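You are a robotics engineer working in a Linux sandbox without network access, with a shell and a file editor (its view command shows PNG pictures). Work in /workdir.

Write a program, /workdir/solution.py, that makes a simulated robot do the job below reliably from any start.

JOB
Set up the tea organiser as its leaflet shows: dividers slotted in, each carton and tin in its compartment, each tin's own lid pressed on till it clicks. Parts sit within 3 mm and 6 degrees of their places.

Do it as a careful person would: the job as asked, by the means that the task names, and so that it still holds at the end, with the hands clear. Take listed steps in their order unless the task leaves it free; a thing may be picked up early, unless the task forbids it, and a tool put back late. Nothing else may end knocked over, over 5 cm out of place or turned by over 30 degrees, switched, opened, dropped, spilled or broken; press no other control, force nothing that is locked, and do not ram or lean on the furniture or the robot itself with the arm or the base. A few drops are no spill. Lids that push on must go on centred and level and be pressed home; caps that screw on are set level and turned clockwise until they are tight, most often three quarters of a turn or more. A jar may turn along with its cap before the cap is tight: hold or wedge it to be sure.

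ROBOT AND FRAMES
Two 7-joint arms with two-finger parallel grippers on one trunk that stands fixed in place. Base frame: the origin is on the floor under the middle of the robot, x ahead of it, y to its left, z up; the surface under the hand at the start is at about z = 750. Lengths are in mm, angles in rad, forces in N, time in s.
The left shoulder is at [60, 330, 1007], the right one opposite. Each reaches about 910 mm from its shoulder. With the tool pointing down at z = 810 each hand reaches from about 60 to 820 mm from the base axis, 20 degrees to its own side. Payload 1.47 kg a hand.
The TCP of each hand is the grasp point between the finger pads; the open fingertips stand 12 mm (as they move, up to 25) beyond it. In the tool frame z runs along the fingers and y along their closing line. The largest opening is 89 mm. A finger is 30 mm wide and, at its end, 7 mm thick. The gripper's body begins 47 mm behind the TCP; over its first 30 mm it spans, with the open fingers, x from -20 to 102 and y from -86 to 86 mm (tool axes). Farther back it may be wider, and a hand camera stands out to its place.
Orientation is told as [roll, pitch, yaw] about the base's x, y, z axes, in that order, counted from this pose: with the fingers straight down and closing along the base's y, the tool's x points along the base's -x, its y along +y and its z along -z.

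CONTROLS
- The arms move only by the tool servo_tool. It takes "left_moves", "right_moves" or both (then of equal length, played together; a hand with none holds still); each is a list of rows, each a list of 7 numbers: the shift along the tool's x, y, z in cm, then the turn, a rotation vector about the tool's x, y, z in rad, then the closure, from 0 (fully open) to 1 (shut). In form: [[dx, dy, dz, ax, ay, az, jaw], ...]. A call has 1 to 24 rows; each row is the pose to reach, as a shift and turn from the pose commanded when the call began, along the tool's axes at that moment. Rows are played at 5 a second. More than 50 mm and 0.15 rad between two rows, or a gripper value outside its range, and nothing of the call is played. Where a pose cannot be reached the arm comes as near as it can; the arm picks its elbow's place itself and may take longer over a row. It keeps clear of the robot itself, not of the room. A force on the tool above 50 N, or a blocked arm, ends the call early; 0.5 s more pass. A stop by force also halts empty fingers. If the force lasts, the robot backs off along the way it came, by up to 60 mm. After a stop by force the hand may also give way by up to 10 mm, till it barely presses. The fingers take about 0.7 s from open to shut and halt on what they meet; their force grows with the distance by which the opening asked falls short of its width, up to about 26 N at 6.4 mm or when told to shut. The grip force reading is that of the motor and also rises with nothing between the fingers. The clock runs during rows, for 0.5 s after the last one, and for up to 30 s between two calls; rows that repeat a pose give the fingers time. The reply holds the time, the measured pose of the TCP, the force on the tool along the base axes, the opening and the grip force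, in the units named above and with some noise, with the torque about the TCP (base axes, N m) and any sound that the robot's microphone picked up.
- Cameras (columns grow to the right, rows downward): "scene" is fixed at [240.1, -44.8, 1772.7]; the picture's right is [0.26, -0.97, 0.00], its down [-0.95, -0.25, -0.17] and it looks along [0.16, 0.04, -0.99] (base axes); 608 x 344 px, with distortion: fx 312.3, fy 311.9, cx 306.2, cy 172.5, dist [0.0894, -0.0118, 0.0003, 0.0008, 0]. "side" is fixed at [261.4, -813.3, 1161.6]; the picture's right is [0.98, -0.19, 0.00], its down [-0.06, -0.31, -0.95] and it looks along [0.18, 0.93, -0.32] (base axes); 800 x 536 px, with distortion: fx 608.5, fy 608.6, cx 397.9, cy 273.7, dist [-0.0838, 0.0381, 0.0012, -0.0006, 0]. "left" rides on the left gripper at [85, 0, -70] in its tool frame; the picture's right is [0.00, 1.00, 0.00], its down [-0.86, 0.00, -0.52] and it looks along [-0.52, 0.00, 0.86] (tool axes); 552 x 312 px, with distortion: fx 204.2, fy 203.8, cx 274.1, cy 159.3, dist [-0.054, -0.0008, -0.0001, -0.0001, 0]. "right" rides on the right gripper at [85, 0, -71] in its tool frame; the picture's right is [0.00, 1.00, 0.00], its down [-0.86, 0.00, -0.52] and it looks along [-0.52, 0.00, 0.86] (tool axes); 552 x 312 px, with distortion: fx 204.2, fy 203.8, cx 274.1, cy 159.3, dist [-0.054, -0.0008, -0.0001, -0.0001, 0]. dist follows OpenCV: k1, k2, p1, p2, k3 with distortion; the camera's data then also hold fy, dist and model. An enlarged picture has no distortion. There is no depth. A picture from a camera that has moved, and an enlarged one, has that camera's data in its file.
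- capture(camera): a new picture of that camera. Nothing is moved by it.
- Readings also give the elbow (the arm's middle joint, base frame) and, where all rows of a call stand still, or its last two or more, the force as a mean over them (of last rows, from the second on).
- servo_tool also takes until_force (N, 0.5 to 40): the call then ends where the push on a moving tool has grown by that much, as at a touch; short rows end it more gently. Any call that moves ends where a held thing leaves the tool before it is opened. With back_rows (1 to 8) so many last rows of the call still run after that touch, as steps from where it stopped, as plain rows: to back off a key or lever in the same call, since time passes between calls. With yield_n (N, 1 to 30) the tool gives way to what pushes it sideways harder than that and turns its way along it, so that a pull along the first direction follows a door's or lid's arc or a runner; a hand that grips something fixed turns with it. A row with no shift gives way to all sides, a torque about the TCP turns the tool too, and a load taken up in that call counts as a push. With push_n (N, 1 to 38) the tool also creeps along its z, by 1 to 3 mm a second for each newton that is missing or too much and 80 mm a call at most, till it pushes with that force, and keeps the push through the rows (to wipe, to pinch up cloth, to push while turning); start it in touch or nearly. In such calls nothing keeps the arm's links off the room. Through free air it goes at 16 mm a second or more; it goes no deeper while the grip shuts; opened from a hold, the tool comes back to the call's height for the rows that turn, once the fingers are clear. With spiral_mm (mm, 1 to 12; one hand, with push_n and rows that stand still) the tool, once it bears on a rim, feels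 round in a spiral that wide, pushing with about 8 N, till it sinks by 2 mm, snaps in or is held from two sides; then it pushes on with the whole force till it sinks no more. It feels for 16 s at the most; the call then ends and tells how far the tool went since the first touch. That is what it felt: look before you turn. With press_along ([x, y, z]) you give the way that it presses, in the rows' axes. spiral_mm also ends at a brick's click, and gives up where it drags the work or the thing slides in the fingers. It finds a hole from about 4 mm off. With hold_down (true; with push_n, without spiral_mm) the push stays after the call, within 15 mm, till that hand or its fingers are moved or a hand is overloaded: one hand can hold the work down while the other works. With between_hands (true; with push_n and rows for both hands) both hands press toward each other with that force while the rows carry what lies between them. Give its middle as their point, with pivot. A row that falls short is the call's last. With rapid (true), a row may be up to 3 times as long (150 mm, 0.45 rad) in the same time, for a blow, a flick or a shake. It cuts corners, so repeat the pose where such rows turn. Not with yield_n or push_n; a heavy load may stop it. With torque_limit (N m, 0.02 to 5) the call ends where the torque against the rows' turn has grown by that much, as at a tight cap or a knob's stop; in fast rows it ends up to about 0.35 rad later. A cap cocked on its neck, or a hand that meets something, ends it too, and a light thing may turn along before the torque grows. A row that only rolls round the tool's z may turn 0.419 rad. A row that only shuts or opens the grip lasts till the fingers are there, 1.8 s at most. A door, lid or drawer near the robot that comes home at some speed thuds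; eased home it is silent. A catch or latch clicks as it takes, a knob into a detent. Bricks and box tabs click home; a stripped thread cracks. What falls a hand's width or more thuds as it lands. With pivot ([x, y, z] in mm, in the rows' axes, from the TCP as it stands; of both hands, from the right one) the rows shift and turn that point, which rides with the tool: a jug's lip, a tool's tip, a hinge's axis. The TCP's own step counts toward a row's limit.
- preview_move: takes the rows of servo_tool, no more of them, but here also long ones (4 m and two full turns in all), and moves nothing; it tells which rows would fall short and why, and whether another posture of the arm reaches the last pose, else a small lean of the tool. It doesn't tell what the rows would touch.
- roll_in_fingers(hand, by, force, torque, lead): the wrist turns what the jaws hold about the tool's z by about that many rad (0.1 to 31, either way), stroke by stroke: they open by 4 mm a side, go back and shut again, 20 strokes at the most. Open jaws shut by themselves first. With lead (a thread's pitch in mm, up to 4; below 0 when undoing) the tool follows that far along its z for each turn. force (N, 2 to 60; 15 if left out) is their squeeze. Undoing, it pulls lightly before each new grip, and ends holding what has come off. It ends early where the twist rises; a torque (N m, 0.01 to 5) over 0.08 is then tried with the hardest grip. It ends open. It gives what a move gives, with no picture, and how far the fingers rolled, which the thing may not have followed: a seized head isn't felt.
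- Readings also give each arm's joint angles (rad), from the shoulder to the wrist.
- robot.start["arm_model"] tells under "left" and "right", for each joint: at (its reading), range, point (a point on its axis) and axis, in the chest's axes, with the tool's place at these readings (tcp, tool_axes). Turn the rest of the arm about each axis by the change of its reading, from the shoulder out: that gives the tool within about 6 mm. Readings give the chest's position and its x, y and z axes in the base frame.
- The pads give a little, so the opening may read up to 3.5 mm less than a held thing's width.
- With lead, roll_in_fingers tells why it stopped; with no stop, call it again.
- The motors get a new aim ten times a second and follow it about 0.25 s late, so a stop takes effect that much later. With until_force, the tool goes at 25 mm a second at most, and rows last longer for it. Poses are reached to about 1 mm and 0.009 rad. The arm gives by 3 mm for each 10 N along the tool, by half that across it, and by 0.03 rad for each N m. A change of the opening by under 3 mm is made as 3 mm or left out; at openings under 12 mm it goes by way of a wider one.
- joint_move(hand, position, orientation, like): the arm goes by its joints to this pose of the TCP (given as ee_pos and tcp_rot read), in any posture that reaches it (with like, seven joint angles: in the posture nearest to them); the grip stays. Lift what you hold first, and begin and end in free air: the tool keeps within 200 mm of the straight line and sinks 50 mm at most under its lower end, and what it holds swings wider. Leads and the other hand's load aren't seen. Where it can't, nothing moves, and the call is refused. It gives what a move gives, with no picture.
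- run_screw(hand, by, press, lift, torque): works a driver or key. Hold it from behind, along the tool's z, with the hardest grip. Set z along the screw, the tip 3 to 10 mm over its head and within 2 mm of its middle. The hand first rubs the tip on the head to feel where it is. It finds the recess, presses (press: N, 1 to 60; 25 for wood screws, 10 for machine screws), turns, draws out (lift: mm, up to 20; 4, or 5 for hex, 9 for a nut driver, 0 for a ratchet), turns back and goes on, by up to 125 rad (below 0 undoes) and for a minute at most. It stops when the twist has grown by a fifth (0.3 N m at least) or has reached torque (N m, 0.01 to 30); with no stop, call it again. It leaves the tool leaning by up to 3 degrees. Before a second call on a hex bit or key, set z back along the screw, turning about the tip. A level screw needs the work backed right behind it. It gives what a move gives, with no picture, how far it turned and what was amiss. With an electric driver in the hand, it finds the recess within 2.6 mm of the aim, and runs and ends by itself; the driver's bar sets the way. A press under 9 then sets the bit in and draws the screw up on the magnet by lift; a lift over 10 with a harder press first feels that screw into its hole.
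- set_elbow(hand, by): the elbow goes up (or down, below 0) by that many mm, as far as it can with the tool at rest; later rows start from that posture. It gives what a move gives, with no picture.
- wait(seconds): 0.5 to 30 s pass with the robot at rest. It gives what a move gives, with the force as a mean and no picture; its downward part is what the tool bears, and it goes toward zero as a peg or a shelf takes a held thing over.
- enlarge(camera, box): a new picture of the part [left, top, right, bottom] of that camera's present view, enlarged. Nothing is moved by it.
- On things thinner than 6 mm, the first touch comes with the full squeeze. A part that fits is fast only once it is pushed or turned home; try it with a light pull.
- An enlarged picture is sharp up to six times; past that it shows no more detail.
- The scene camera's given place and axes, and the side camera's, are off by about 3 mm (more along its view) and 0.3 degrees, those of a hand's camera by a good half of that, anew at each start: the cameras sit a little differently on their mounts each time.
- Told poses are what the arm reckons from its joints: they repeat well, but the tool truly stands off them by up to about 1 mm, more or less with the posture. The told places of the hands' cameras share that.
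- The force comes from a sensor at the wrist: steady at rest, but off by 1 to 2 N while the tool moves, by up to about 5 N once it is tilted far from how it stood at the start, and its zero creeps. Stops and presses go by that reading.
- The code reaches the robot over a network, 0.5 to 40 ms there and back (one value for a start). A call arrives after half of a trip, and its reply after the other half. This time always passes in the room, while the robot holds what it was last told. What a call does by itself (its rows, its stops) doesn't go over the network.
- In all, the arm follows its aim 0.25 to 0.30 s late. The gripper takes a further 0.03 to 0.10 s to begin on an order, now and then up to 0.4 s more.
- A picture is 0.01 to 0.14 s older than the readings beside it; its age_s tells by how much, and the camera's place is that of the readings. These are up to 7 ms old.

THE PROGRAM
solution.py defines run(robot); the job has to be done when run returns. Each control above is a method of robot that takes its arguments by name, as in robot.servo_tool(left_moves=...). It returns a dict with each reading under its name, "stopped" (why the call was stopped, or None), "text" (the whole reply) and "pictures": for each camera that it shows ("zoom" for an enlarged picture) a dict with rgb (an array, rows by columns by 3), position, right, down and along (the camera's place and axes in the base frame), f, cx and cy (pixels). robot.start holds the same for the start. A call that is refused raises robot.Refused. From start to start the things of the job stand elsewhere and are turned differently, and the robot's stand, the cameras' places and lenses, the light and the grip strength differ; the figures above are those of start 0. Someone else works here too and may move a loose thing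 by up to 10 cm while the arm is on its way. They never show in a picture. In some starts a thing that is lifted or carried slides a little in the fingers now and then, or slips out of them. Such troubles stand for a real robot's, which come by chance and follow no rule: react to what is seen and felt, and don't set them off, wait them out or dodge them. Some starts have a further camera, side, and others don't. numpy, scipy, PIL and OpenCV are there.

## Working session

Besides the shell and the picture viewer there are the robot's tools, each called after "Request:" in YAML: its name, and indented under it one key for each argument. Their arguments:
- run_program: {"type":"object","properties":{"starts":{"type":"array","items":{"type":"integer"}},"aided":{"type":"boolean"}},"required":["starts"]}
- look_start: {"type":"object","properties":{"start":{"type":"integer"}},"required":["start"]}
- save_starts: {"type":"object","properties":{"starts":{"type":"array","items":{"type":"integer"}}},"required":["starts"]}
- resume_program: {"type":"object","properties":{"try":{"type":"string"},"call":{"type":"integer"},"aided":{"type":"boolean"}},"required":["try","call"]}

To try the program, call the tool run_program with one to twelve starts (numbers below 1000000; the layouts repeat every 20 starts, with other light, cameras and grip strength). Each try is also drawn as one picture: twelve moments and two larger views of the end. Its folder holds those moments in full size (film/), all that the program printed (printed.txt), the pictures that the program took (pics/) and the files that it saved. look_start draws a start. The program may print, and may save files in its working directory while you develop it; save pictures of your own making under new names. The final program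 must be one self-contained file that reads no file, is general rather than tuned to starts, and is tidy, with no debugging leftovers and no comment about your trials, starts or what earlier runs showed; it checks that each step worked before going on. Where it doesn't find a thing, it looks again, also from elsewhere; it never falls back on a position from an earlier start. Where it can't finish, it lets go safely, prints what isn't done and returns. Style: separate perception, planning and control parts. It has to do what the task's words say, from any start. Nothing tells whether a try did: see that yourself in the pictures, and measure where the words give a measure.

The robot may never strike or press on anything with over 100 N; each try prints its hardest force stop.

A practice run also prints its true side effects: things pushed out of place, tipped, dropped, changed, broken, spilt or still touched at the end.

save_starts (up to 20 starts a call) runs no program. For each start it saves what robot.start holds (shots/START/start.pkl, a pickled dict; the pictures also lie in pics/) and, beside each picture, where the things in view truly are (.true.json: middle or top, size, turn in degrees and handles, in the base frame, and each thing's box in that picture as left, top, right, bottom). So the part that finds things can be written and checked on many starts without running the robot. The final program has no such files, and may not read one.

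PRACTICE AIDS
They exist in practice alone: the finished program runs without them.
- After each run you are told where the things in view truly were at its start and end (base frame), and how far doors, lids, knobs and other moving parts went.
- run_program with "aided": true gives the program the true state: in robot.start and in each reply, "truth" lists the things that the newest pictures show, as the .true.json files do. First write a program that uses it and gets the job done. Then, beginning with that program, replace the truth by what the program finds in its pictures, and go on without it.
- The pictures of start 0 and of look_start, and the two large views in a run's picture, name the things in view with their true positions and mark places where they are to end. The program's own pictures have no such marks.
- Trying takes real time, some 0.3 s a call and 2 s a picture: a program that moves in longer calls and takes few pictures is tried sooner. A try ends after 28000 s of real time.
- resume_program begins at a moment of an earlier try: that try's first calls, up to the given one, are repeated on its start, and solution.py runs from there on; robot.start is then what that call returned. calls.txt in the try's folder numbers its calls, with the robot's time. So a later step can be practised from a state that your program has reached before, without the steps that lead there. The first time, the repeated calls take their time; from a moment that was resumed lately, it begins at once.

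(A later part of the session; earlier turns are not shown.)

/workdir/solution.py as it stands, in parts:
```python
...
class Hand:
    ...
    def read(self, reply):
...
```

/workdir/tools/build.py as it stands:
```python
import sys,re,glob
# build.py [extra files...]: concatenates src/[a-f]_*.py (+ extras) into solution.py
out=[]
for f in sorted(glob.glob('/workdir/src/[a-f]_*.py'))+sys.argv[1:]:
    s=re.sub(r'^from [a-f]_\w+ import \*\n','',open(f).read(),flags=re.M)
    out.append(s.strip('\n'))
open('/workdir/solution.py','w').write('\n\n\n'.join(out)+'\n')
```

```bash
cd /workdir; sed -n 1,204p src/c_perception.py; sed -n 263,420p src/c_perception.py
```

```text
from b_models import *
# ======================================================================================
# Perception
# ======================================================================================

WORK_AREA = np.array([(170.0, -440.0), (820.0, 420.0)])
STANDING = np.array([30, 30, 1.0, 0.002, 0.002, 0.5])     # how far a fit may stray from its guess
HELD = np.array([3, 3, 3, 0.02, 0.02, 0.02])
HELD_FAST = np.array([3, 3, 1, 1e-4, 1e-4, 0.02])
HELD_EDGE_ON = np.array([3, 1, 0.01, 1e-4, 1e-4, 0.02])
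ANY_WAY = np.array([8, 8, 8, 0.2, 0.2, 0.2])
FLAT = np.array([8, 8, 1, 1e-4, 1e-4, 0.2])
FAR = 2000.0
GREYS = ('white', 'black', 'metal')
TABLE_TINT = np.array([0.09, -0.26])                      # log of red/green and blue/green


def ramp(value, low, high):
    return np.clip((value - low) / (high - low), 0, 1)


def colour_match(colour, tone):
    """From 0 to 1, how well tones (redness, blueness, lightness against the table's) fit a colour."""
    red, blue, light = np.moveaxis(tone, -1, 0)
    neutral = ramp(abs(red + 0.04), 0.13, 0.09) * ramp(abs(blue - 0.15), 0.23, 0.17)
    dark, lit = ramp(light - 2.2 * blue, -0.95, -1.15), ramp(light, -0.9, -0.7)
    warmth = red + 0.5 * blue                              # the same for a wood in light and in shade
    rules = {
        'red': lambda: ramp(red, 0.3, 0.42) * ramp(blue, -0.3, -0.2),
        'green': lambda: ramp(red, -0.15, -0.25) * ramp(blue, -0.02, -0.12),
        'blue': lambda: ramp(blue, 0.34, 0.42) * ramp(red, -0.1, -0.17),
        'yellow': lambda: ramp(blue, -0.35, -0.5) * ramp(abs(red - 0.12), 0.22, 0.14),
        'white': lambda: neutral * (1 - dark) * ramp(blue, 0.06, 0.11),
        'black': lambda: neutral * dark,
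        'metal': lambda: neutral * ramp(blue, 0.06, 0.11),
        'walnut': lambda: ramp(abs(warmth - 0.2), 0.115, 0.085) * ramp(abs(blue + 0.12), 0.38, 0.3),
        'pine': lambda: ramp(abs(warmth - 0.072), 0.055, 0.032) * ramp(abs(blue + 0.14), 0.28, 0.2),
        'table': lambda: ramp(np.hypot(red, blue * 0.7), 0.11, 0.07) * ramp(blue, 0.095, 0.06) * lit,
        'mat': lambda: ramp(np.hypot(red + 0.3, blue - 0.1), 0.14, 0.09) * lit,
    }
    return rules[colour]()


class View:
    """One picture with its camera.  Blockers are bodies in front of the scene, such as the hand."""

    def __init__(self, picture, told=None, correction=np.zeros(6), blockers=(), table_tone=None):
        axes = np.column_stack([picture['right'], picture['down'], picture['along']])
        self.told = told or Pose(picture['position'], Rotation.from_matrix(axes).as_matrix())
        self.camera = self.told.nudged(correction)
        self.focal = np.array([picture['f'], picture.get('fy', picture['f'])])
        self.centre = np.array([picture['cx'], picture['cy']])
        self.radial = np.asarray(picture.get('dist', (0.0, 0.0)))[:2]
        self.rgb = np.asarray(picture['rgb'], np.float32)
        self.size = np.array(self.rgb.shape[1::-1])
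        self.blockers = list(blockers)
        self.table_tone = table_tone
        self._cache = {}

    def project(self, points, camera=None):
        camera = camera or self.camera
        local = (points - camera.p) @ camera.R
        flat = local[..., :2] / np.maximum(local[..., 2:], 1e-3)
        r2 = np.minimum((flat ** 2).sum(axis=-1, keepdims=True), 4.0)
        return self.centre + self.focal * flat * (1 + self.radial[0] * r2 + self.radial[1] * r2 ** 2)

    def pixels_per_mm(self, point):
        return self.focal[0] / max(30.0, (point - self.camera.p) @ self.camera.R[:, 2])

    def contains(self, pixels, margin=2):
        return ((pixels >= margin) & (pixels <= self.size - 1 - margin)).all(axis=-1)

    def sees(self, points, solids=()):
        seen = self.contains(self.project(points), 4)
        for solid in (*self.blockers, *solids):
            seen[seen] = solid.entry(self.camera.p, points[seen]) > 1
        return seen

    @staticmethod
    def sample(image, pixels):
        table = pixels.reshape(len(pixels), -1, 2).astype(np.float32)
        values = cv2.remap(image, table, None, cv2.INTER_LINEAR, borderMode=cv2.BORDER_REPLICATE)
        return values.reshape(pixels.shape[:-1] + image.shape[2:])

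    def cached(self, key, make):
        if key not in self._cache:
            self._cache[key] = make()
        return self._cache[key]

    def raw_tone(self):
        red, green, blue = np.log(cv2.GaussianBlur(self.rgb, (0, 0), 0.8) + 2).transpose(2, 0, 1)
        return np.dstack([red - green, blue - green, np.maximum(np.maximum(red, blue), green)])

    def measure_table_tone(self):
        """The commonest table-like tone of the work area, which takes out the camera's cast."""
        spots = grid(np.arange(280, 680, 6.0), np.arange(-230, 280, 6.0), [TABLE]).reshape(-1, 3)
        tones = self.sample(self.raw_tone(), self.project(spots[self.sees(spots)]))
        tones = tones[tones[:, 2] > np.percentile(tones[:, 2], 45)]
        tint = TABLE_TINT
        for radius in (0.16, 0.1, 0.06, 0.05):
            gaps = np.linalg.norm(tones[:, :2] - tint, axis=1)
            near = tones[gaps <= max(radius, gaps.min())]
            tint = np.median(near[:, :2], axis=0)
        return np.array([*tint, np.median(near[:, 2]) - max(tint[0], 0)], np.float32)

    def mask(self, colour):
        tone = self.cached('tone', lambda: self.cached('raw', self.raw_tone) - self.table_tone)
        return self.cached(colour, lambda: colour_match(colour, tone).astype(np.float32))

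    def surface(self, part):
        """Which pixels look like the part."""
        mask = self.mask(part.colour)
        return np.maximum(mask, self.mask('metal')) if part.kind == 'tin' else mask

    def depth(self, solids):
        """For each pixel, the depth of the nearest of the solids, or FAR."""
        coarse = grid(np.arange(0, self.size[1] + 3, 3.0), np.arange(0, self.size[0] + 3, 3.0))
        bent = flat = (coarse[..., ::-1] - self.centre) / self.focal
        for _ in range(5):
            r2 = (flat ** 2).sum(axis=-1, keepdims=True)
            flat = bent / (1 + self.radial[0] * r2 + self.radial[1] * r2 ** 2)
        ends = self.camera @ (FAR * np.dstack([flat, np.ones(flat.shape[:2])]))
        depth = (FAR * first_hit(solids, self.camera.p, ends)).astype(np.float32)
        return depth.repeat(3, axis=0).repeat(3, axis=1)[1:self.size[1] + 1, 1:self.size[0] + 1]

    def silhouette(self, solids):
        return (self.depth(solids) < FAR).astype(np.float32)

    def clear(self, pixels):
        """Whether the pixels show the scene, being in the picture and not behind a blocker."""
        blocked = self.cached('blocked', lambda: self.silhouette(self.blockers))
        return self.contains(pixels) & (self.sample(blocked, pixels) < 0.5)

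    def edge_field(self, blur):
        """The direction of edges as a doubled angle, about equally strong for all clear edges."""
        def make():
            smooth = np.log(cv2.GaussianBlur(self.rgb, (0, 0), max(0.7, 0.6 * blur)) + 20)
            dy, dx = np.gradient(smooth, axis=(0, 1))
            xx, yy, xy = (dx * dx).sum(axis=2), (dy * dy).sum(axis=2), (dx * dy).sum(axis=2)
            floor = (0.07 / max(1.0, 0.6 * blur)) ** 2
            return cv2.GaussianBlur(np.dstack([xx - yy, 2 * xy]) / (xx + yy + floor)[..., None],
                                    (0, 0), 0.6 * blur)
        return self.cached(('edges', blur), make)


def frame_around(view, pixels):
    """The box of the view's picture to enlarge so that it shows the pixels."""
    low, high = np.maximum(pixels.min(axis=0), 0), np.minimum(pixels.max(axis=0), view.size)
    size = view.size * np.clip(((high - low) / view.size).max(), 1 / 6, 1.0)
    corner = np.clip((low + high - size) / 2, 0, view.size - size)
    return [int(v) for v in (*corner, *(corner + size))]


# ---- Fitting a shape's edges to pictures ---------------------------------------------

@dataclass
class Fit:
    pose: Pose
    support: float            # the share of the edges in sight that the pictures bear out
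    count: int                # how many edge samples were in sight


def visible_edges(view, shape, pose, solids):
    """The shape's edge samples in sight (own frame), their pixels and their normals in the picture."""
    eye = pose.inverse() @ view.camera.p
    edges = shape.outline(eye)
    own = [solid.placed(pose, -0.25) for solid in shape.solids]
    rays = edges[:, :3] - eye
    end_on = abs((rays * edges[:, 3:]).sum(axis=1)) > 0.98 * np.linalg.norm(rays, axis=1)
    edges = edges[view.sees(pose @ edges[:, :3], [*own, *solids]) & ~end_on]
    pixels = view.project(pose @ edges[:, :3])
    run = view.project(pose @ (edges[:, :3] + 0.5 * edges[:, 3:])) - pixels
    run /= np.linalg.norm(run, axis=1, keepdims=True) + 1e-9
    return edges[:, :3], pixels, np.c_[-run[:, 1], run[:, 0]]


def nearest_edges(view, pixels, normals, reach):
    """The offset along each normal to the likeliest edge within reach, and that edge's strength."""
    steps = np.arange(-np.ceil(reach) - 2, np.ceil(reach) + 2.1, 0.5)
    runs = np.c_[normals[:, 1], -normals[:, 0]]
    taps = (pixels[:, None, None] + normals[:, None, None] * steps[:, None, None]
            + runs[:, None, None] * np.arange(-2, 2.1)[:, None])
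    profile = view.sample(view.rgb, taps).mean(axis=2)
    slope = 2 * ndimage.gaussian_filter1d(profile, 1.3, axis=1, order=1, mode='nearest')
    slope = np.linalg.norm(slope, axis=2)
    strength = slope / (profile.mean(axis=2) + 30)
    peaks = (slope == ndimage.maximum_filter1d(slope, 3, axis=1)) & (abs(steps) <= reach + 0.25)
    merit = np.sqrt(strength) * peaks * np.exp(-0.5 * (steps / reach) ** 2)
    rows, best = np.arange(len(pixels)), np.clip(merit.argmax(axis=1), 1, len(steps) - 2)
    before, at, after = (slope[rows, best + k] for k in (-1, 0, 1))
    fraction = np.clip(0.5 * (before - after) / np.minimum(before - 2 * at + after, -1e-6), -1, 1)
    return steps[best] + 0.5 * fraction, (strength * peaks)[rows, best]


def edge_equations(view, shape, pose, solids, reach_mm):
    """Weighted linear equations for twists of the part and of the camera, and which edges agree."""
    points, pixels, normals = visible_edges(view, shape, pose, solids)
    if len(points) == 0:
        return np.zeros((0, 12)), np.zeros(0), np.zeros(0, bool)
    scale = view.pixels_per_mm(pose @ shape.middle)
    reach = max(1.5, reach_mm * scale)
    offsets, strength = nearest_edges(view, pixels, normals, reach)
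    columns = []
    for k, twist in enumerate(np.tile(np.diag([0.01] * 3 + [1e-4] * 3), (2, 1))):

def top_sides(top, view):
    """The middle and the width of a divider's top, which runs along the x axis of the pose."""
    across = np.arange(-6, 6, 0.025)
    change = colour_change(view, top @ grid(np.arange(-7, 7, 0.15), across, [0.0])[:, :, 0].swapaxes(0, 1), 3)
    pairs = np.outer(change, change) * (abs(across - across[:, None] - 4.6) < 0.8)
    first, second = across[list(np.unravel_index(pairs.argmax(), pairs.shape))]
    return (first + second) / 2, second - first


def top_end(top, view):
    """Where along the x axis of the pose a divider's top breaks off."""
    along = np.arange(-13, 20, 0.1)
    change = colour_change(view, top @ grid(along, np.linspace(-1.5, 1.5, 13), [0.0])[:, :, 0], 5)
    least = np.clip(0.5 * change.max(), 0.01, 0.015)
    peaks = (change == ndimage.maximum_filter1d(change, 9)) & (change > least)
    return along[peaks.argmax()] if peaks.any() else 0.0


def divider_in_fingers(shape, guess, far_view, near_view):
    """A held divider's pose by its top, which is all that shows of it.  The end next to the camera tells
    by its width whether it has sunk.  If so, the far end or notch tells whether the rest has followed."""
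    length, _, height = shape.size
    eye, inset = guess.inverse() @ near_view.camera.p, 15.0
    spot = Pose.level(np.sign(eye[0]) * (length / 2 - inset), 0, height, np.pi * (eye[0] < 0))
    middle, width = top_sides(guess @ spot, near_view)
    sunk = (DIVIDER_TOP / width - 1) * (eye[2] - height)
    top = guess @ spot @ Pose((0, middle, -sunk * (sunk > 2.8)))
    top = top @ Pose((top_end(top @ Pose((inset, 0, 0)), near_view), 0, 0))
    if sunk > 2.8:
        span = shape.top_run - inset
        far = top @ Pose.level(-span, 0, 0, np.pi)
        eye = far.inverse() @ far_view.camera.p
        beyond = top_end(far, far_view)
        top = top @ Pose(R=turn([0, beyond * eye[2] / (beyond - eye[0]) / span, 0]))
    return top @ spot.inverse()


def locate_held(shape, guess, tool, views):
    """Finds a part in the fingers, where it may have slid along the pads or swung between them."""
    if shape.kind == 'divider':
        start = divider_in_fingers(shape, guess, *views)
        return refine(shape, start, views, freedom=HELD_EDGE_ON, reaches=(1.0, 0.6, 0.4, 0.4))
    kept = refine(shape, guess, views, freedom=HELD_FAST)
    if kept.support > 0.92:
        return kept
    sideways, load = np.outer(np.arange(-6, 6.1, 0.75), tool.R[:, 0]), tool.inverse() @ guess
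    fits = []
    for drop in np.arange(-3, 19, 3.0):
        poses = [tool.nudged([0, 0, drop, 0, swing, 0]) @ load for swing in np.arange(-4, 5) * 0.035]
        start = best_of(shape, poses, sideways, views, (), 1.0)
        fits.append(refine(shape, start, views, freedom=HELD))
    slid = max(fits, key=lambda fit: fit.support)
    return slid if slid.support > kept.support + 0.05 else kept


def calibrate(shape, pose, views, solids):
    """The error of a hand camera's told mounting, from views of one part with the wrist turned."""
    freedom = np.array([30, 30, 0.05, 0.002, 0.002, 0.5, 1.0, 1.0, 1.5, 0.002, 0.002, 0.002])
    guess, correction = pose, np.zeros(6)
    sightings = [locate(shape, pose, [view], solids).pose for view in views]
    for reach in (1.5, 1.0, 1.0, 0.6, 0.6):
        system = [np.diag(1 / freedom)]
        wanted = [-np.r_[guess.twist_to(pose), correction] / freedom]
        for view, seen in zip(views, sightings or [pose] * len(views)):
            slopes, offsets, _ = edge_equations(view, shape, seen, solids, reach)
            system.append(slopes)
            wanted.append(offsets + slopes[:, :6] @ pose.twist_to(seen))
        step = np.linalg.lstsq(np.vstack(system), np.concatenate(wanted), rcond=None)[0]
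        pose, correction, sightings = pose.nudged(step[:6]), correction + step[6:], None
        for view in views:
            view.camera = view.told.nudged(correction)
    return correction, refine(shape, pose, views, solids, reaches=(0.6,))


def align(view, part):
    """Shifts a fixed camera's told place so that its picture shows the part where it is."""
    fit = locate(part.shape, part.pose, [view], reach=12.0, freedom=STANDING * (1, 1, 0.01, 1, 1, 1))
    view.camera = view.camera.shifted(part.pose.p - fit.pose.p)


# ---- Searching the table ---------------------------------------------------------------

def plan_view(views, images, covers, xs, ys, z):
    """What the views' images show, on average, at a level plane.  What is covered is left out."""
    spots = grid(xs, ys, [z])[:, :, 0]
    total, count = np.zeros(spots.shape[:2]), np.zeros(spots.shape[:2])
    for view, image, cover in zip(views, images, covers):
        pixels = view.project(spots)
        clear = view.clear(pixels) & (view.sample(cover, pixels) < 0.5)
        total += view.sample(image, pixels) * clear
        count += clear
    return (total / np.maximum(count, 1)).astype(np.float32)


def footprint_kernel(shape, yaw, cell):
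    """A filter that answers to the shape's footprint with a clear margin around it."""
    half = np.array(shape.size[:2]) / 2
    span = np.arange(-(np.hypot(*half) + 14) // cell, (np.hypot(*half) + 14) // cell + 2)
    span = (span - span.mean()) * cell
    local = grid(span, span) @ turn(UP * yaw)[:2, :2]
    outside = (abs(local) - half).max(axis=2) if shape.symmetry else np.linalg.norm(local, axis=2) - half[0]
    core, margin = outside < -2, (outside > 3) & (outside < 14)
    return (core / core.sum() - margin / margin.sum()).astype(np.float32)


def proposals(part, views, area, solids, table, count):
    """Scores and poses of a part in the area, the best first: where its colour fills its form.
    Its walls count less than its top, since they take on the tint of what lies around."""
    shape, cell = part.shape, 4.0
    reach = np.hypot(*shape.size[:2]) / 2 + 14
    xs, ys = (np.arange(low - reach, high + reach, cell) for low, high in area.T)
    surfaces = [view.surface(part) for view in views]
    covers = [view.silhouette(solids) * (1 - surface) for view, surface in zip(views, surfaces)]
    levels = TABLE + shape.size[2] * np.array([0.1, 0.5, 0.95])
    layers = [plan_view(views, surfaces, covers, xs, ys, z) for z in levels]
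    filled = layers[-1] * (1 + np.min(layers, axis=0)) / 2
    yaws = np.arange(0, shape.symmetry, 12 / shape.size[0]) if shape.symmetry else [0.0]
    scores = np.array([cv2.filter2D(filled, -1, footprint_kernel(shape, yaw, cell)) for yaw in yaws])
    score = scores.max(axis=0)
    if shape.kind == 'tin':
        wall = plan_view(views, [view.mask(part.colour) for view in views], covers, xs, ys, levels[0])
        score *= ramp(ndimage.uniform_filter(wall, 11), 0.0, 0.25)
    spots = grid(xs, ys)
    score *= ((spots >= area[0]) & (spots <= area[1])).all(axis=2)
    feet = grid(xs, ys, [TABLE + 3])[:, :, 0]
    score *= table.distance(feet) < 45
    for solid in solids:
        score *= solid.distance(feet) > 15
    found = []
    while len(found) < count and score.max() > 0.1:
        i, j = np.unravel_index(score.argmax(), score.shape)
        found.append((score[i, j], Pose.level(xs[i], ys[j], TABLE, yaws[scores[:, i, j].argmax()])))
        score[np.linalg.norm(spots - spots[i, j], axis=2) < 28] = 0
    return found


def colour_share(part, pose, views, solids=()):
    """The share of the part's surface in sight that has its colour (of a tin: its wall's)."""
    length, width, height = part.shape.size
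    if part.kind == 'tin':
        points = np.vstack([circle(26.0, z, 24) for z in (12, 20, 52, 55)])
        normals = points * (1, 1, 0) / 26.0
    else:
        inset = np.linspace(-0.3, 0.3, 5)
        points = grid(inset * length, inset * width, [height]).reshape(-1, 3)
        normals = np.tile(UP, (len(points), 1))
    points, normals = pose @ points, normals @ pose.R.T
    own = [solid.placed(pose, -0.25) for solid in part.shape.solids]
    matching, total = 0.0, 1e-6
    for view in views:
        rays = view.camera.p - points
        facing = np.maximum((rays * normals).sum(axis=1), 0) / np.linalg.norm(rays, axis=1)
        weights = facing ** 3 * view.sees(points, [*own, *solids])
        matching += weights @ view.sample(view.mask(part.colour), view.project(points))
        total += weights.sum()
    return matching / total
```

```bash
cd /workdir; sed -n 445,696p src/c_perception.py
```

```text
    edge = front_y[abs(front_x - offset - slant * front_y) < 8]
    if len(edge) < 50:
        return filled
    x, y, z = np.moveaxis(voxels, -1, 0)
    behind = x - offset - slant * y
    zone = (behind > -25) & (edge[0] - 15 < y) & (y < edge[-1] + 15)
    return np.where(zone, z - TABLE < LEAFLET_SLOPE * behind, filled)


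# ---- Searching for a part that may lie any way up, on anything ---------------------------

class Relief:
    """A map of the greatest height of the obstacles within some distance."""
    CELL = 5.0
    CORNERS = WORK_AREA + [[-250], [250]]

    def __init__(self, obstacles, distance):
        heights = np.full((np.ptp(self.CORNERS, axis=0) / self.CELL + 1).astype(int), TABLE)
        np.maximum.at(heights, self.cells(obstacles), obstacles[:, 2])
        span = np.arange(-(distance // self.CELL), distance // self.CELL + 1) * self.CELL
        disc = np.hypot(span[:, None], span) <= distance + 2
        self.heights = ndimage.maximum_filter(heights, footprint=disc)

    def cells(self, points):
        cells = np.round((np.clip(points[..., :2], *self.CORNERS) - self.CORNERS[0]) / self.CELL).astype(int)
        return cells[..., 0], cells[..., 1]

    def at(self, points):
        return self.heights[self.cells(points)]


class Evidence:
    """What the views say about where a part lies among the rest of the scene."""
    CELL = 2.0

    def __init__(self, part, views, area, scene):
        self.shape, self.views, self.area = part.shape, views, area
        others = scene.known(part)
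        solids = [solid for other in others for solid in other.solids()]
        self.depths = [view.depth([*solids, *view.blockers]) for view in views]
        if part.kind == 'lid':            # it goes over the tins' necks
            solids = scene.solids(part, *scene.of_kind('tin')) + [
                tin.solids()[0] for tin in others if tin.kind == 'tin']
        colours = [part.colour, 'metal'] if part.kind == 'tin' else [part.colour]
        self.votes = [self.vote(view, colours, others, scene.table) for view in views]
        self.corner = area[0] - 100
        self.heights = self.ground(np.array([self.corner, area[1] + 100]), solids, scene)
        length, width, height = part.shape.size
        self.spacing = np.sqrt((length * width + (length + width) * height) / 60)
        points, self.normals = part.shape.skin(self.spacing)
        self.points = points - part.shape.middle
        self.bare = points[:, 2] > (LID_SEAT if part.kind == 'tin' else np.inf)
        self.blur(self.spacing)

    def ground(self, area, solids, scene):
        """A map of the heights on which a part could rest.  It falls away beyond the table,
        and leaves no room where other things stand."""
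        spots = grid(*(np.arange(low, high, self.CELL) for low, high in area.T), [TABLE])[:, :, 0]
        heights = TABLE + 1e5 * (1 - first_hit(solids, spots.mean(axis=(0, 1)) + UP * 1e5, spots))
        taken = ndimage.minimum_filter(Relief(scene.clutter, 10.0).at(spots), 21) > TABLE + 35
        beyond = np.maximum(scene.table.distance(spots) - 45, 0)
        return ndimage.minimum_filter(heights, 2) - beyond + 300 * taken

    @staticmethod
    def vote(view, colours, others, table):
        """Per pixel and colour: 1 for that colour, -1 for the table or a known part, between for all else.
        Beyond the table's top, greys tell nothing: they are the floor's colours too."""
        explained = np.maximum(view.mask('table'), view.mask('mat'))
        for other in others:
            own = view.silhouette(other.solids()) * view.surface(other)
            if other.kind == 'tin':       # its mouth is bare
                own *= 1 - view.silhouette(other.solids()[1:]) * view.mask(other.colour)
            explained = np.maximum(explained, own)
        top = Solid(np.vstack([table.normals, UP, -UP]), np.r_[table.offsets, TABLE, 1 - TABLE])
        on_top = view.silhouette([top])
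        masks = np.dstack([view.mask(colour) * (on_top if colour in GREYS else 1) for colour in colours])
        return masks - 0.1 * (1 - masks) - 0.9 * explained[..., None]

    def blur(self, width):
        middle = np.array([*self.area.mean(axis=0), TABLE])
        self.blurred = [cv2.GaussianBlur(vote, (0, 0), max(0.5, width * view.pixels_per_mm(middle)))
                        for view, vote in zip(self.views, self.votes)]

    def votes_at(self, points, bare=False):
        """For each view, its votes for the points, coloured or bare; 0 for those that it does not show."""
        for view, vote, depth in zip(self.views, self.blurred, self.depths):
            pixels = view.project(points)
            shown = (points - view.camera.p) @ view.camera.R[:, 2] < view.sample(depth, pixels) + 3
            votes = view.sample(vote, pixels).reshape(*shown.shape, -1)
            yield view, np.where(bare, votes[..., -1], votes[..., 0]) * (shown & view.contains(pixels))

    def gaps(self, points):
        """How high the points are over the table or the known part under them."""
        cells = np.round((points[..., :2] - self.corner) / self.CELL).astype(int)
        cells = np.clip(cells, 0, np.array(self.heights.shape) - 1)
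        return points[..., 2] - self.heights[cells[..., 0], cells[..., 1]]

    def merit(self, middles, axes):
        """For each pose: the votes over its outline's area, less for sinking in or floating."""
        points = middles[:, None] + self.points @ axes.transpose(0, 2, 1)
        total = 0.0
        for view, votes in self.votes_at(points, self.bare):
            toward = (unit(view.camera.p - middles)[:, None] @ axes)[:, 0]
            total = total + (votes * np.maximum(toward @ self.normals.T, 0)).sum(axis=1)
        typical = len(self.views) * np.linalg.norm(self.normals, axis=1).sum() / 4
        gaps = self.gaps(points)
        return (total / typical - 0.15 * np.clip(-gaps - 1.5, 0, 10).mean(axis=1)
                - 0.02 * np.maximum(gaps.min(axis=1) - self.spacing / 2, 0))

    def merit_of(self, pose):
        return self.merit((pose @ self.shape.middle)[None], pose.R[None])[0]


def likely_poses(shape, evidence, count):
    """Poses that fit the evidence, found by scattering many and improving the best at random."""
    random = np.random.default_rng(0)
    spots = random.uniform((*evidence.area[0], TABLE), (*evidence.area[1], TABLE + 150), (400, 400, 3))
    backing = sum(votes for _, votes in evidence.votes_at(spots)) - 0.01 * abs(evidence.gaps(spots) - 20)
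    middles = spots.reshape(-1, 3)[np.argsort(-backing.ravel())[:2000]].repeat(10, axis=0)
    stances = Rotation.create_group('O').as_matrix()[random.integers(24, size=len(middles))]
    leans = random.normal(size=middles.shape) * (0.4, 0.4, 0) * random.integers(2, size=(len(middles), 1))
    axes = turn(leans) @ turn(np.outer(random.uniform(0, 2 * np.pi, len(middles)), UP)) @ stances
    merits = np.concatenate(list(map(evidence.merit, np.split(middles, 10), np.split(axes, 10))))
    radius = np.linalg.norm(shape.size) / 2
    for step, keep in ((10.0, 160), (6.0, 100), (3.5, 50), (2.0, 25), (1.0, 12)):
        kept = distinct(shape, middles, axes, merits, keep, 2 * step + 4)
        middles, axes, rows = middles[kept], axes[kept], np.arange(len(kept))
        evidence.blur(max(step / 2, evidence.spacing / 5))
        for _ in range(8):
            moves = random.normal(size=(len(kept), 16, 6)) * step * random.random((len(kept), 16, 1))
            moves[:, 0] = 0
            middles = (middles[:, None] + moves[..., :3]).reshape(-1, 3)
            levers = np.sqrt(radius ** 2 - np.square(shape.size) / 4)
            axes = axes.repeat(16, axis=0) @ turn(moves[..., 3:].reshape(-1, 3) / levers)
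            merits = evidence.merit(middles, axes)
            best = merits.reshape(-1, 16).argmax(axis=1) + 16 * rows
            middles, axes, merits = middles[best], axes[best], merits[best]
    return [Pose(middles[k] - axes[k] @ shape.middle, axes[k])
            for k in distinct(shape, middles, axes, merits, count, 4.0)]


def distinct(shape, middles, axes, merits, count, gap):
    """The indices of the best poses that differ from each other by about the gap."""
    halves = np.array(shape.size) / 2
    spreads = (axes * halves) @ axes.transpose(0, 2, 1)
    features = np.c_[middles, spreads.reshape(-1, 9)]
    merits, kept = merits.copy(), []
    while len(kept) < count and np.isfinite(merits.max()):
        kept.append(merits.argmax())
        merits[np.linalg.norm(features - features[kept[-1]], axis=1) < gap] = -np.inf
    return kept


def mark_contrast(shape, pose, views, solids):
    """How clearly the shape's marks show where the pose puts them."""
    first, second, normals = shape.marks.transpose(1, 0, 2)
    first, second, normals = pose @ first, pose @ second, normals @ pose.R.T
    contrast, total = 0.0, 0.5
    for view in views:
        weights = np.maximum((unit(view.camera.p - first) * normals).sum(axis=1), 0) ** 4
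        weights *= view.sees(first, solids) & view.sees(second, solids)
        colours = [np.log(view.sample(view.rgb, view.project(points)) + 20) for points in (first, second)]
        contrast += weights @ np.linalg.norm(colours[0] - colours[1], axis=1)
        total += weights.sum()
    return contrast / total


def right_way_up(shape, pose, evidence, solids):
    """The pose or its upside-down twin, by what shows of the part; in doubt the more upright one."""
    def likelihood(twin):
        if shape.kind == 'tin':
            return evidence.merit_of(twin)
        if shape.kind == 'closed tin':
            return refine(shape, twin, evidence.views, solids, ANY_WAY).support + 0.03 * twin.R[2, 2]
        return mark_contrast(shape, twin, evidence.views, solids) + 0.1 * twin.R[2, 2]

    return max(pose, pose @ Pose(2 * shape.middle, np.diag([1, -1, -1])), key=likelihood)


def laid_flat(shape, pose, evidence):
    """The pose, turned the shortest way onto a face or its round wall, and set on what is just under it."""
    up = pose.R[2]
    face = max(np.eye(3) if shape.symmetry else (UP, unit(up * (1, 1, 0))), key=lambda face: abs(face @ up))
    hinge = np.cross(pose.R @ face * np.sign(face @ up), UP)
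    axes = turn(unit(hinge) * np.arcsin(np.linalg.norm(hinge))) @ pose.R
    flat = Pose(pose @ shape.middle - axes @ shape.middle, axes)
    gap = evidence.gaps(flat @ shape.points).min()
    return flat.shifted(-UP * gap * (abs(gap) < 8))


def search_any_way(part, views, area, scene, guesses):
    """The best fit of a part in the area, however it lies, or None.  Lying flat is taken as likelier."""
    shape, evidence, solids = part.shape, Evidence(part, views, area, scene), scene.solids(part)
    spans = [np.arange(-reach, reach + 1, 2.0) for reach in (22 if shape.kind == 'divider' else 6, 6, 6)]
    offsets = grid(*spans).reshape(-1, 3)
    options = []
    for pose in [*guesses, *likely_poses(shape, evidence, 5)]:
        pose = right_way_up(shape, pose, evidence, solids)
        pose = refine(shape, pose, views, solids, ANY_WAY, (5.0, 3.5, 2.5, 2.5)).pose
        for start, freedom, odds in ((pose, ANY_WAY, 1.0), (laid_flat(shape, pose, evidence), FLAT, 1.1)):
            start = best_of(shape, [start], offsets @ start.R.T, views, solids, 2.0)
            fit = refine(shape, right_way_up(shape, start, evidence, solids), views, solids, freedom)
            options.append((odds * fit.support * evidence.merit_of(fit.pose), fit))
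    merit, fit = max(options, key=lambda option: option[0])
    gap = (fit.pose @ shape.points)[:, 2].min() - TABLE
    fit.pose = fit.pose.shifted(-UP * gap * (-6.0 < gap < 2.0))
    return fit if merit > 0.1 else None


# ---- Markings ----------------------------------------------------------------------------

def patch_contrast(view, patch, surround, solids):
    """How much each column of points in the patch differs in hue from its column in the surround."""
    points = np.concatenate([patch, surround], axis=1)
    seen = view.sees(points.reshape(-1, 3), solids).reshape(points.shape[:2]).all(axis=1)
    tones = view.sample(view.cached('raw', view.raw_tone), view.project(points))[..., :2]
    inside, outside = np.split(tones, [patch.shape[1]], axis=1)
    return np.linalg.norm(inside.mean(axis=1) - outside.mean(axis=1), axis=1), seen


def plate_contrast(pose, views, solids):
    """How clearly a name plate stands out on the organiser's front wall; 0 if none sees that wall."""
    patch = grid(np.arange(-20, 21, 4.0), [-70.8], [14, 21, 28]).reshape(1, -1, 3)
    surround = grid([-70, -60, -50, 50, 60, 70], [-70.8], [14, 21, 28]).reshape(1, -1, 3)
    contrasts = [0.0]
    for view in views:
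        ray = pose.inverse() @ view.camera.p - patch[0].mean(axis=0)
        contrast, seen = patch_contrast(view, pose @ patch, pose @ surround, solids)
        if seen[0] and -ray[1] > 0.15 * np.linalg.norm(ray):
            contrasts.append(contrast[0])
    return max(contrasts)


def read_label(pose, views, solids):
    """The likeliest yaw at which a tin's label is its front, and whether the views settle it."""
    count = 240
    outward = circle(1, 0, count)
    evidence = np.zeros(count)
    for view, bands in product(views, ([(26.5, 27.5), (19, 21)], [(44.5, 45.5), (51, 53)])):
        patch, surround = (pose.p + 26.0 * outward[:, None] + np.outer(levels, UP) for levels in bands)
        toward = (view.camera.p - pose.p) * (1, 1, 0)
        contrast, seen = patch_contrast(view, patch, surround, solids)
        facing = outward @ toward > 0.72 * np.linalg.norm(toward)
        evidence += (ramp(contrast, 0.08, 0.2) - 0.5) * (seen & facing)
    angles = np.arange(count) * 2 * np.pi / count
    scores = (abs(wrap(angles[:, None] - angles)) < LABEL_SPAN) @ evidence
    middle = np.angle(np.exp(1j * angles[scores > scores.max() - 0.7]).sum())
    rivals = abs(wrap(angles - middle)) > 0.12
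    return middle + np.pi / 2, scores.max() > scores[rivals].max() + 2.5


# ---- The scene ---------------------------------------------------------------------------
```

```bash
cd /workdir; python3 tools/build.py; wc -l solution.py; python3 - <<'E'
import ast,re
src=open('/workdir/solution.py').read();t=ast.parse(src)
names=[]
for n in ast.walk(t):
    if isinstance(n,(ast.FunctionDef,ast.ClassDef)): names.append(n.name)
for n in t.body:
    if isinstance(n,ast.Assign):
        for x in ast.walk(n.targets[0]):
            if isinstance(x,ast.Name): names.append(x.id)
    if isinstance(n,(ast.Import,ast.ImportFrom)): names+=[a.asname or a.name for a in n.names]
print([n for n in set(names) if len(re.findall(r'\b'+n+r'\b',src))<2])
for f in ast.walk(t):
    if isinstance(f,ast.FunctionDef):
        used={x.id for x in ast.walk(f) if isinstance(x,ast.Name) and isinstance(x.ctx,ast.Load)}
        st={x.id for x in ast.walk(f) if isinstance(x,ast.Name) and isinstance(x.ctx,ast.Store)}|{a.arg for a in f.args.args}
        u=st-used-{'_','self'}
        if u: print(f.name,u)
E
grep -n "print(\|open(\|truth\|pickle" solution.py; ls runs/057_start89; md5sum solution.py
```

```text
2406 solution.py
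['__matmul__']
2405:        print(f'Stopped ({setback}). Not done: {", ".join(left) or "the last check"}.')
calls.txt
cases.pkl
film
film.png
log.pkl
pics
printed.txt
solution.py
texts.pkl
trace.txt
f27a2c401e3686fdf0b7e87a603783ab  solution.py
```

Request:
run_program:
  starts: [100,101,102,103,104]

```text
start 100: the program ran to its end; ended at 1796 s after 672 calls; force stops 0; side effects: tea tin green on the floor; picture: runs/058_start100/film.png
truly, at the start (base frame, mm): tea organiser middle [472.0, -23.0, 771.0], turned -98.0 degrees; long divider middle [348.0, -39.0, 772.0], turned -89.0 degrees; short divider middle [278.0, -40.0, 772.0], turned -89.0 degrees; short divider middle [313.0, -39.0, 772.0], turned -89.0 degrees; red tea tin middle [396.0, -194.0, 783.0], turned -86.0 degrees; green tea tin middle [315.0, -190.0, 783.0], turned -168.0 degrees; blue tea tin middle [541.0, -197.0, 783.0], turned -113.0 degrees; sugar carton middle [502.0, 164.0, 794.0], turned -9.0 degrees; stirrer carton middle [625.0, 188.0, 806.0], turned 51.0 degrees; sweetener carton middle [382.0, 199.0, 784.0], turned 140.0 degrees; red tin lid middle [647.0, 96.0, 755.0], turned 58.0 degrees; green tin lid middle [636.0, -85.0, 755.0], turned -6.0 degrees; blue tin lid middle [650.0, -4.0, 755.0], turned 99.0 degrees; medium paper cup middle [503.0, 315.0, 789.0], turned -70.0 degrees; large paper cup middle [343.0, 340.0, 796.0], turned -43.0 degrees; small paper cup middle [610.0, 290.0, 780.0], turned 98.0 degrees
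truly, at the end (base frame, mm): tea organiser middle [473.0, -23.0, 771.0], turned -98.0 degrees; long divider middle [473.0, -23.0, 774.0], turned -98.0 degrees; short divider middle [469.0, -55.0, 774.0], turned 172.0 degrees; short divider middle [478.0, 9.0, 774.0], turned -8.0 degrees; red tea tin middle [396.0, -194.0, 783.0], turned -86.0 degrees; green tea tin middle [193.0, -322.0, 26.0], turned -130.0 degrees; blue tea tin middle [541.0, -197.0, 783.0], turned -113.0 degrees; sugar carton middle [514.0, 36.0, 800.0], turned -8.0 degrees; stirrer carton middle [505.0, -28.0, 812.0], turned -8.0 degrees; sweetener carton middle [495.0, -92.0, 790.0], turned 82.0 degrees; red tin lid middle [647.0, 96.0, 755.0], turned 58.0 degrees; green tin lid middle [636.0, -85.0, 755.0], turned -6.0 degrees; blue tin lid middle [650.0, -4.0, 755.0], turned 99.0 degrees; small paper cup middle [338.0, 460.0, 780.0], turned -43.0 degrees; large paper cup middle [343.0, 340.0, 796.0], turned -43.0 degrees; medium paper cup middle [463.0, 410.0, 789.0], turned -43.0 degrees
truly, parts that move: pizza box right front ear turns from 90 (shut) to 0 (open) degrees: -0 at the start, -0 to -0 on the way, -0 at the end
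Stopped (green tin: it was not found). Not done: green tin, red tin, blue tin, green lid, red lid, blue lid.

start 101: the program ran to its end; ended at 703 s after 450 calls; force stops 0; side effects: none; picture: runs/058_start101/film.png
truly, at the start (base frame, mm): tea organiser middle [541.0, -5.0, 771.0], turned -91.0 degrees; long divider middle [421.0, -1.0, 772.0], turned -95.0 degrees; short divider middle [351.0, 5.0, 772.0], turned -95.0 degrees; short divider middle [386.0, 2.0, 772.0], turned -95.0 degrees; red tea tin middle [464.0, -177.0, 783.0], turned -50.0 degrees; green tea tin middle [375.0, -176.0, 783.0], turned 131.0 degrees; blue tea tin middle [567.0, -198.0, 783.0], turned -113.0 degrees; sugar carton middle [521.0, 168.0, 794.0], turned 111.0 degrees; stirrer carton middle [714.0, 187.0, 806.0], turned 94.0 degrees; sweetener carton middle [427.0, 225.0, 784.0], turned -127.0 degrees; red tin lid middle [694.0, -50.0, 755.0], turned -104.0 degrees; green tin lid middle [666.0, -161.0, 755.0], turned -109.0 degrees; blue tin lid middle [685.0, 46.0, 755.0], turned -8.0 degrees; large paper cup middle [393.0, 340.0, 796.0], turned -43.0 degrees; medium paper cup middle [553.0, 315.0, 789.0], turned -70.0 degrees; small paper cup middle [660.0, 290.0, 780.0], turned 98.0 degrees
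truly, at the end (base frame, mm): tea organiser middle [542.0, -5.0, 771.0], turned -91.0 degrees; long divider middle [542.0, -5.0, 774.0], turned -91.0 degrees; short divider middle [542.0, -37.0, 774.0], turned 179.0 degrees; short divider middle [543.0, 28.0, 774.0], turned 179.0 degrees; red tea tin middle [509.0, 61.0, 789.0], turned -92.0 degrees; green tea tin middle [511.0, -4.0, 789.0], turned -91.0 degrees; blue tea tin middle [508.0, -70.0, 789.0], turned -92.0 degrees; sugar carton middle [574.0, 59.0, 800.0], turned 89.0 degrees; stirrer carton middle [574.0, -7.0, 812.0], turned 0.0 degrees; sweetener carton middle [573.0, -72.0, 790.0], turned 179.0 degrees; red tin lid middle [509.0, 61.0, 819.0], turned -60.0 degrees; green tin lid middle [511.0, -4.0, 819.0], turned -86.0 degrees; blue tin lid middle [508.0, -70.0, 819.0], turned -28.0 degrees; small paper cup middle [388.0, 460.0, 780.0], turned -43.0 degrees; large paper cup middle [393.0, 340.0, 796.0], turned -43.0 degrees; large paper cup middle [393.0, 595.0, 783.0], turned 47.0 degrees

start 102: the program ran to its end; ended at 698 s after 451 calls; force stops 0; side effects: none; picture: runs/058_start102/film.png
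truly, at the start (base frame, mm): tea organiser middle [526.0, 31.0, 771.0], turned -96.0 degrees; long divider middle [410.0, 5.0, 772.0], turned -92.0 degrees; short divider middle [340.0, 7.0, 772.0], turned -92.0 degrees; short divider middle [375.0, 6.0, 772.0], turned -92.0 degrees; red tea tin middle [480.0, -159.0, 783.0], turned 94.0 degrees; green tea tin middle [369.0, -147.0, 783.0], turned -56.0 degrees; blue tea tin middle [638.0, -185.0, 783.0], turned -25.0 degrees; sugar carton middle [702.0, 191.0, 794.0], turned -129.0 degrees; stirrer carton middle [622.0, 204.0, 806.0], turned 85.0 degrees; sweetener carton middle [390.0, 187.0, 784.0], turned 144.0 degrees; red tin lid middle [694.0, -41.0, 755.0], turned -60.0 degrees; green tin lid middle [410.0, -247.0, 755.0], turned -6.0 degrees; blue tin lid middle [679.0, 80.0, 755.0], turned -143.0 degrees; large paper cup middle [393.0, 340.0, 796.0], turned -43.0 degrees; medium paper cup middle [553.0, 315.0, 789.0], turned -70.0 degrees; medium paper cup middle [513.0, 410.0, 789.0], turned -43.0 degrees
truly, at the end (base frame, mm): tea organiser middle [527.0, 31.0, 771.0], turned -96.0 degrees; long divider middle [527.0, 32.0, 774.0], turned -96.0 degrees; short divider middle [524.0, -1.0, 774.0], turned -6.0 degrees; short divider middle [531.0, 64.0, 774.0], turned -6.0 degrees; red tea tin middle [502.0, 100.0, 789.0], turned -98.0 degrees; green tea tin middle [495.0, 36.0, 789.0], turned -95.0 degrees; blue tea tin middle [488.0, -29.0, 789.0], turned -98.0 degrees; sugar carton middle [568.0, 91.0, 800.0], turned 174.0 degrees; stirrer carton middle [560.0, 27.0, 812.0], turned 83.0 degrees; sweetener carton middle [552.0, -38.0, 790.0], turned 174.0 degrees; red tin lid middle [502.0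, 100.0, 819.0], turned -14.0 degrees; green tin lid middle [495.0, 36.0, 819.0], turned 18.0 degrees; blue tin lid middle [488.0, -29.0, 819.0], turned -150.0 degrees; small paper cup middle [388.0, 460.0, 780.0], turned -43.0 degrees; large paper cup middle [393.0, 340.0, 796.0], turned -43.0 degrees; large paper cup middle [393.0, 595.0, 783.0], turned 47.0 degrees

start 103: the program ran to its end; ended at 700 s after 458 calls; force stops 0; side effects: none; picture: runs/058_start103/film.png
truly, at the start (base frame, mm): tea organiser middle [451.0, 6.0, 771.0], turned -89.0 degrees; long divider middle [333.0, 0.0, 772.0], turned -86.0 degrees; short divider middle [263.0, -5.0, 772.0], turned -86.0 degrees; short divider middle [298.0, -3.0, 772.0], turned -86.0 degrees; red tea tin middle [360.0, -234.0, 783.0], turned -143.0 degrees; green tea tin middle [262.0, -174.0, 783.0], turned -96.0 degrees; blue tea tin middle [456.0, -212.0, 783.0], turned 134.0 degrees; sugar carton middle [459.0, 225.0, 794.0], turned -96.0 degrees; stirrer carton middle [586.0, 187.0, 806.0], turned -79.0 degrees; sweetener carton middle [310.0, 191.0, 784.0], turned 6.0 degrees; red tin lid middle [546.0, -263.0, 755.0], turned 92.0 degrees; green tin lid middle [607.0, -115.0, 755.0], turned -42.0 degrees; blue tin lid middle [599.0, 101.0, 755.0], turned 156.0 degrees; large paper cup middle [293.0, 340.0, 796.0], turned -43.0 degrees; medium paper cup middle [453.0, 315.0, 789.0], turned -70.0 degrees; small paper cup middle [560.0, 290.0, 780.0], turned 98.0 degrees
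truly, at the end (base frame, mm): tea organiser middle [451.0, 7.0, 771.0], turned -89.0 degrees; long divider middle [451.0, 7.0, 774.0], turned -89.0 degrees; short divider middle [452.0, -26.0, 774.0], turned -180.0 degrees; short divider middle [451.0, 39.0, 774.0], turned 1.0 degrees; red tea tin middle [418.0, 72.0, 789.0], turned -91.0 degrees; green tea tin middle [419.0, 7.0, 789.0], turned -87.0 degrees; blue tea tin middle [418.0, -58.0, 789.0], turned -88.0 degrees; sugar carton middle [483.0, 71.0, 800.0], turned -89.0 degrees; stirrer carton middle [485.0, 6.0, 812.0], turned -89.0 degrees; sweetener carton middle [483.0, -58.0, 790.0], turned 0.0 degrees; red tin lid middle [418.0, 72.0, 819.0], turned 131.0 degrees; green tin lid middle [419.0, 7.0, 819.0], turned -20.0 degrees; blue tin lid middle [418.0, -58.0, 819.0], turned 134.0 degrees; medium paper cup middle [413.0, 410.0, 789.0], turned -43.0 degrees; small paper cup middle [288.0, 460.0, 780.0], turned -43.0 degrees; large paper cup middle [293.0, 340.0, 796.0], turned -43.0 degrees

start 104: the program ran to its end; ended at 689 s after 445 calls; force stops 0; side effects: none; picture: runs/058_start104/film.png
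truly, at the start (base frame, mm): tea organiser middle [503.0, -50.0, 771.0], turned -90.0 degrees; long divider middle [367.0, -78.0, 772.0], turned -97.0 degrees; short divider middle [298.0, -69.0, 772.0], turned -97.0 degrees; short divider middle [332.0, -74.0, 772.0], turned -97.0 degrees; red tea tin middle [443.0, -235.0, 783.0], turned -85.0 degrees; green tea tin middle [367.0, -257.0, 783.0], turned 167.0 degrees; blue tea tin middle [558.0, -206.0, 783.0], turned -10.0 degrees; sugar carton middle [334.0, 86.0, 794.0], turned -142.0 degrees; stirrer carton middle [529.0, 141.0, 806.0], turned 87.0 degrees; sweetener carton middle [325.0, 179.0, 784.0], turned -127.0 degrees; red tin lid middle [609.0, 122.0, 755.0], turned 167.0 degrees; green tin lid middle [597.0, -296.0, 755.0], turned -38.0 degrees; blue tin lid middle [431.0, 149.0, 755.0], turned -167.0 degrees; large paper cup middle [343.0, 290.0, 796.0], turned -43.0 degrees; medium paper cup middle [503.0, 265.0, 789.0], turned -70.0 degrees; small paper cup middle [610.0, 240.0, 780.0], turned 98.0 degrees
truly, at the end (base frame, mm): tea organiser middle [503.0, -50.0, 771.0], turned -90.0 degrees; long divider middle [503.0, -50.0, 774.0], turned -90.0 degrees; short divider middle [503.0, -82.0, 774.0], turned -180.0 degrees; short divider middle [503.0, -17.0, 774.0], turned -180.0 degrees; red tea tin middle [472.0, 15.0, 789.0], turned -89.0 degrees; green tea tin middle [471.0, -49.0, 789.0], turned -90.0 degrees; blue tea tin middle [470.0, -114.0, 789.0], turned -90.0 degrees; sugar carton middle [536.0, 15.0, 800.0], turned -90.0 degrees; stirrer carton middle [535.0, -50.0, 812.0], turned 90.0 degrees; sweetener carton middle [535.0, -115.0, 790.0], turned 180.0 degrees; red tin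 lid middle [472.0, 15.0, 819.0], turned 152.0 degrees; green tin lid middle [471.0, -49.0, 819.0], turned -9.0 degrees; blue tin lid middle [470.0, -114.0, 819.0], turned 170.0 degrees; small paper cup middle [338.0, 410.0, 780.0], turned -43.0 degrees; large paper cup middle [343.0, 545.0, 783.0], turned 47.0 degrees; large paper cup middle [343.0, 290.0, 796.0], turned -43.0 degrees
```

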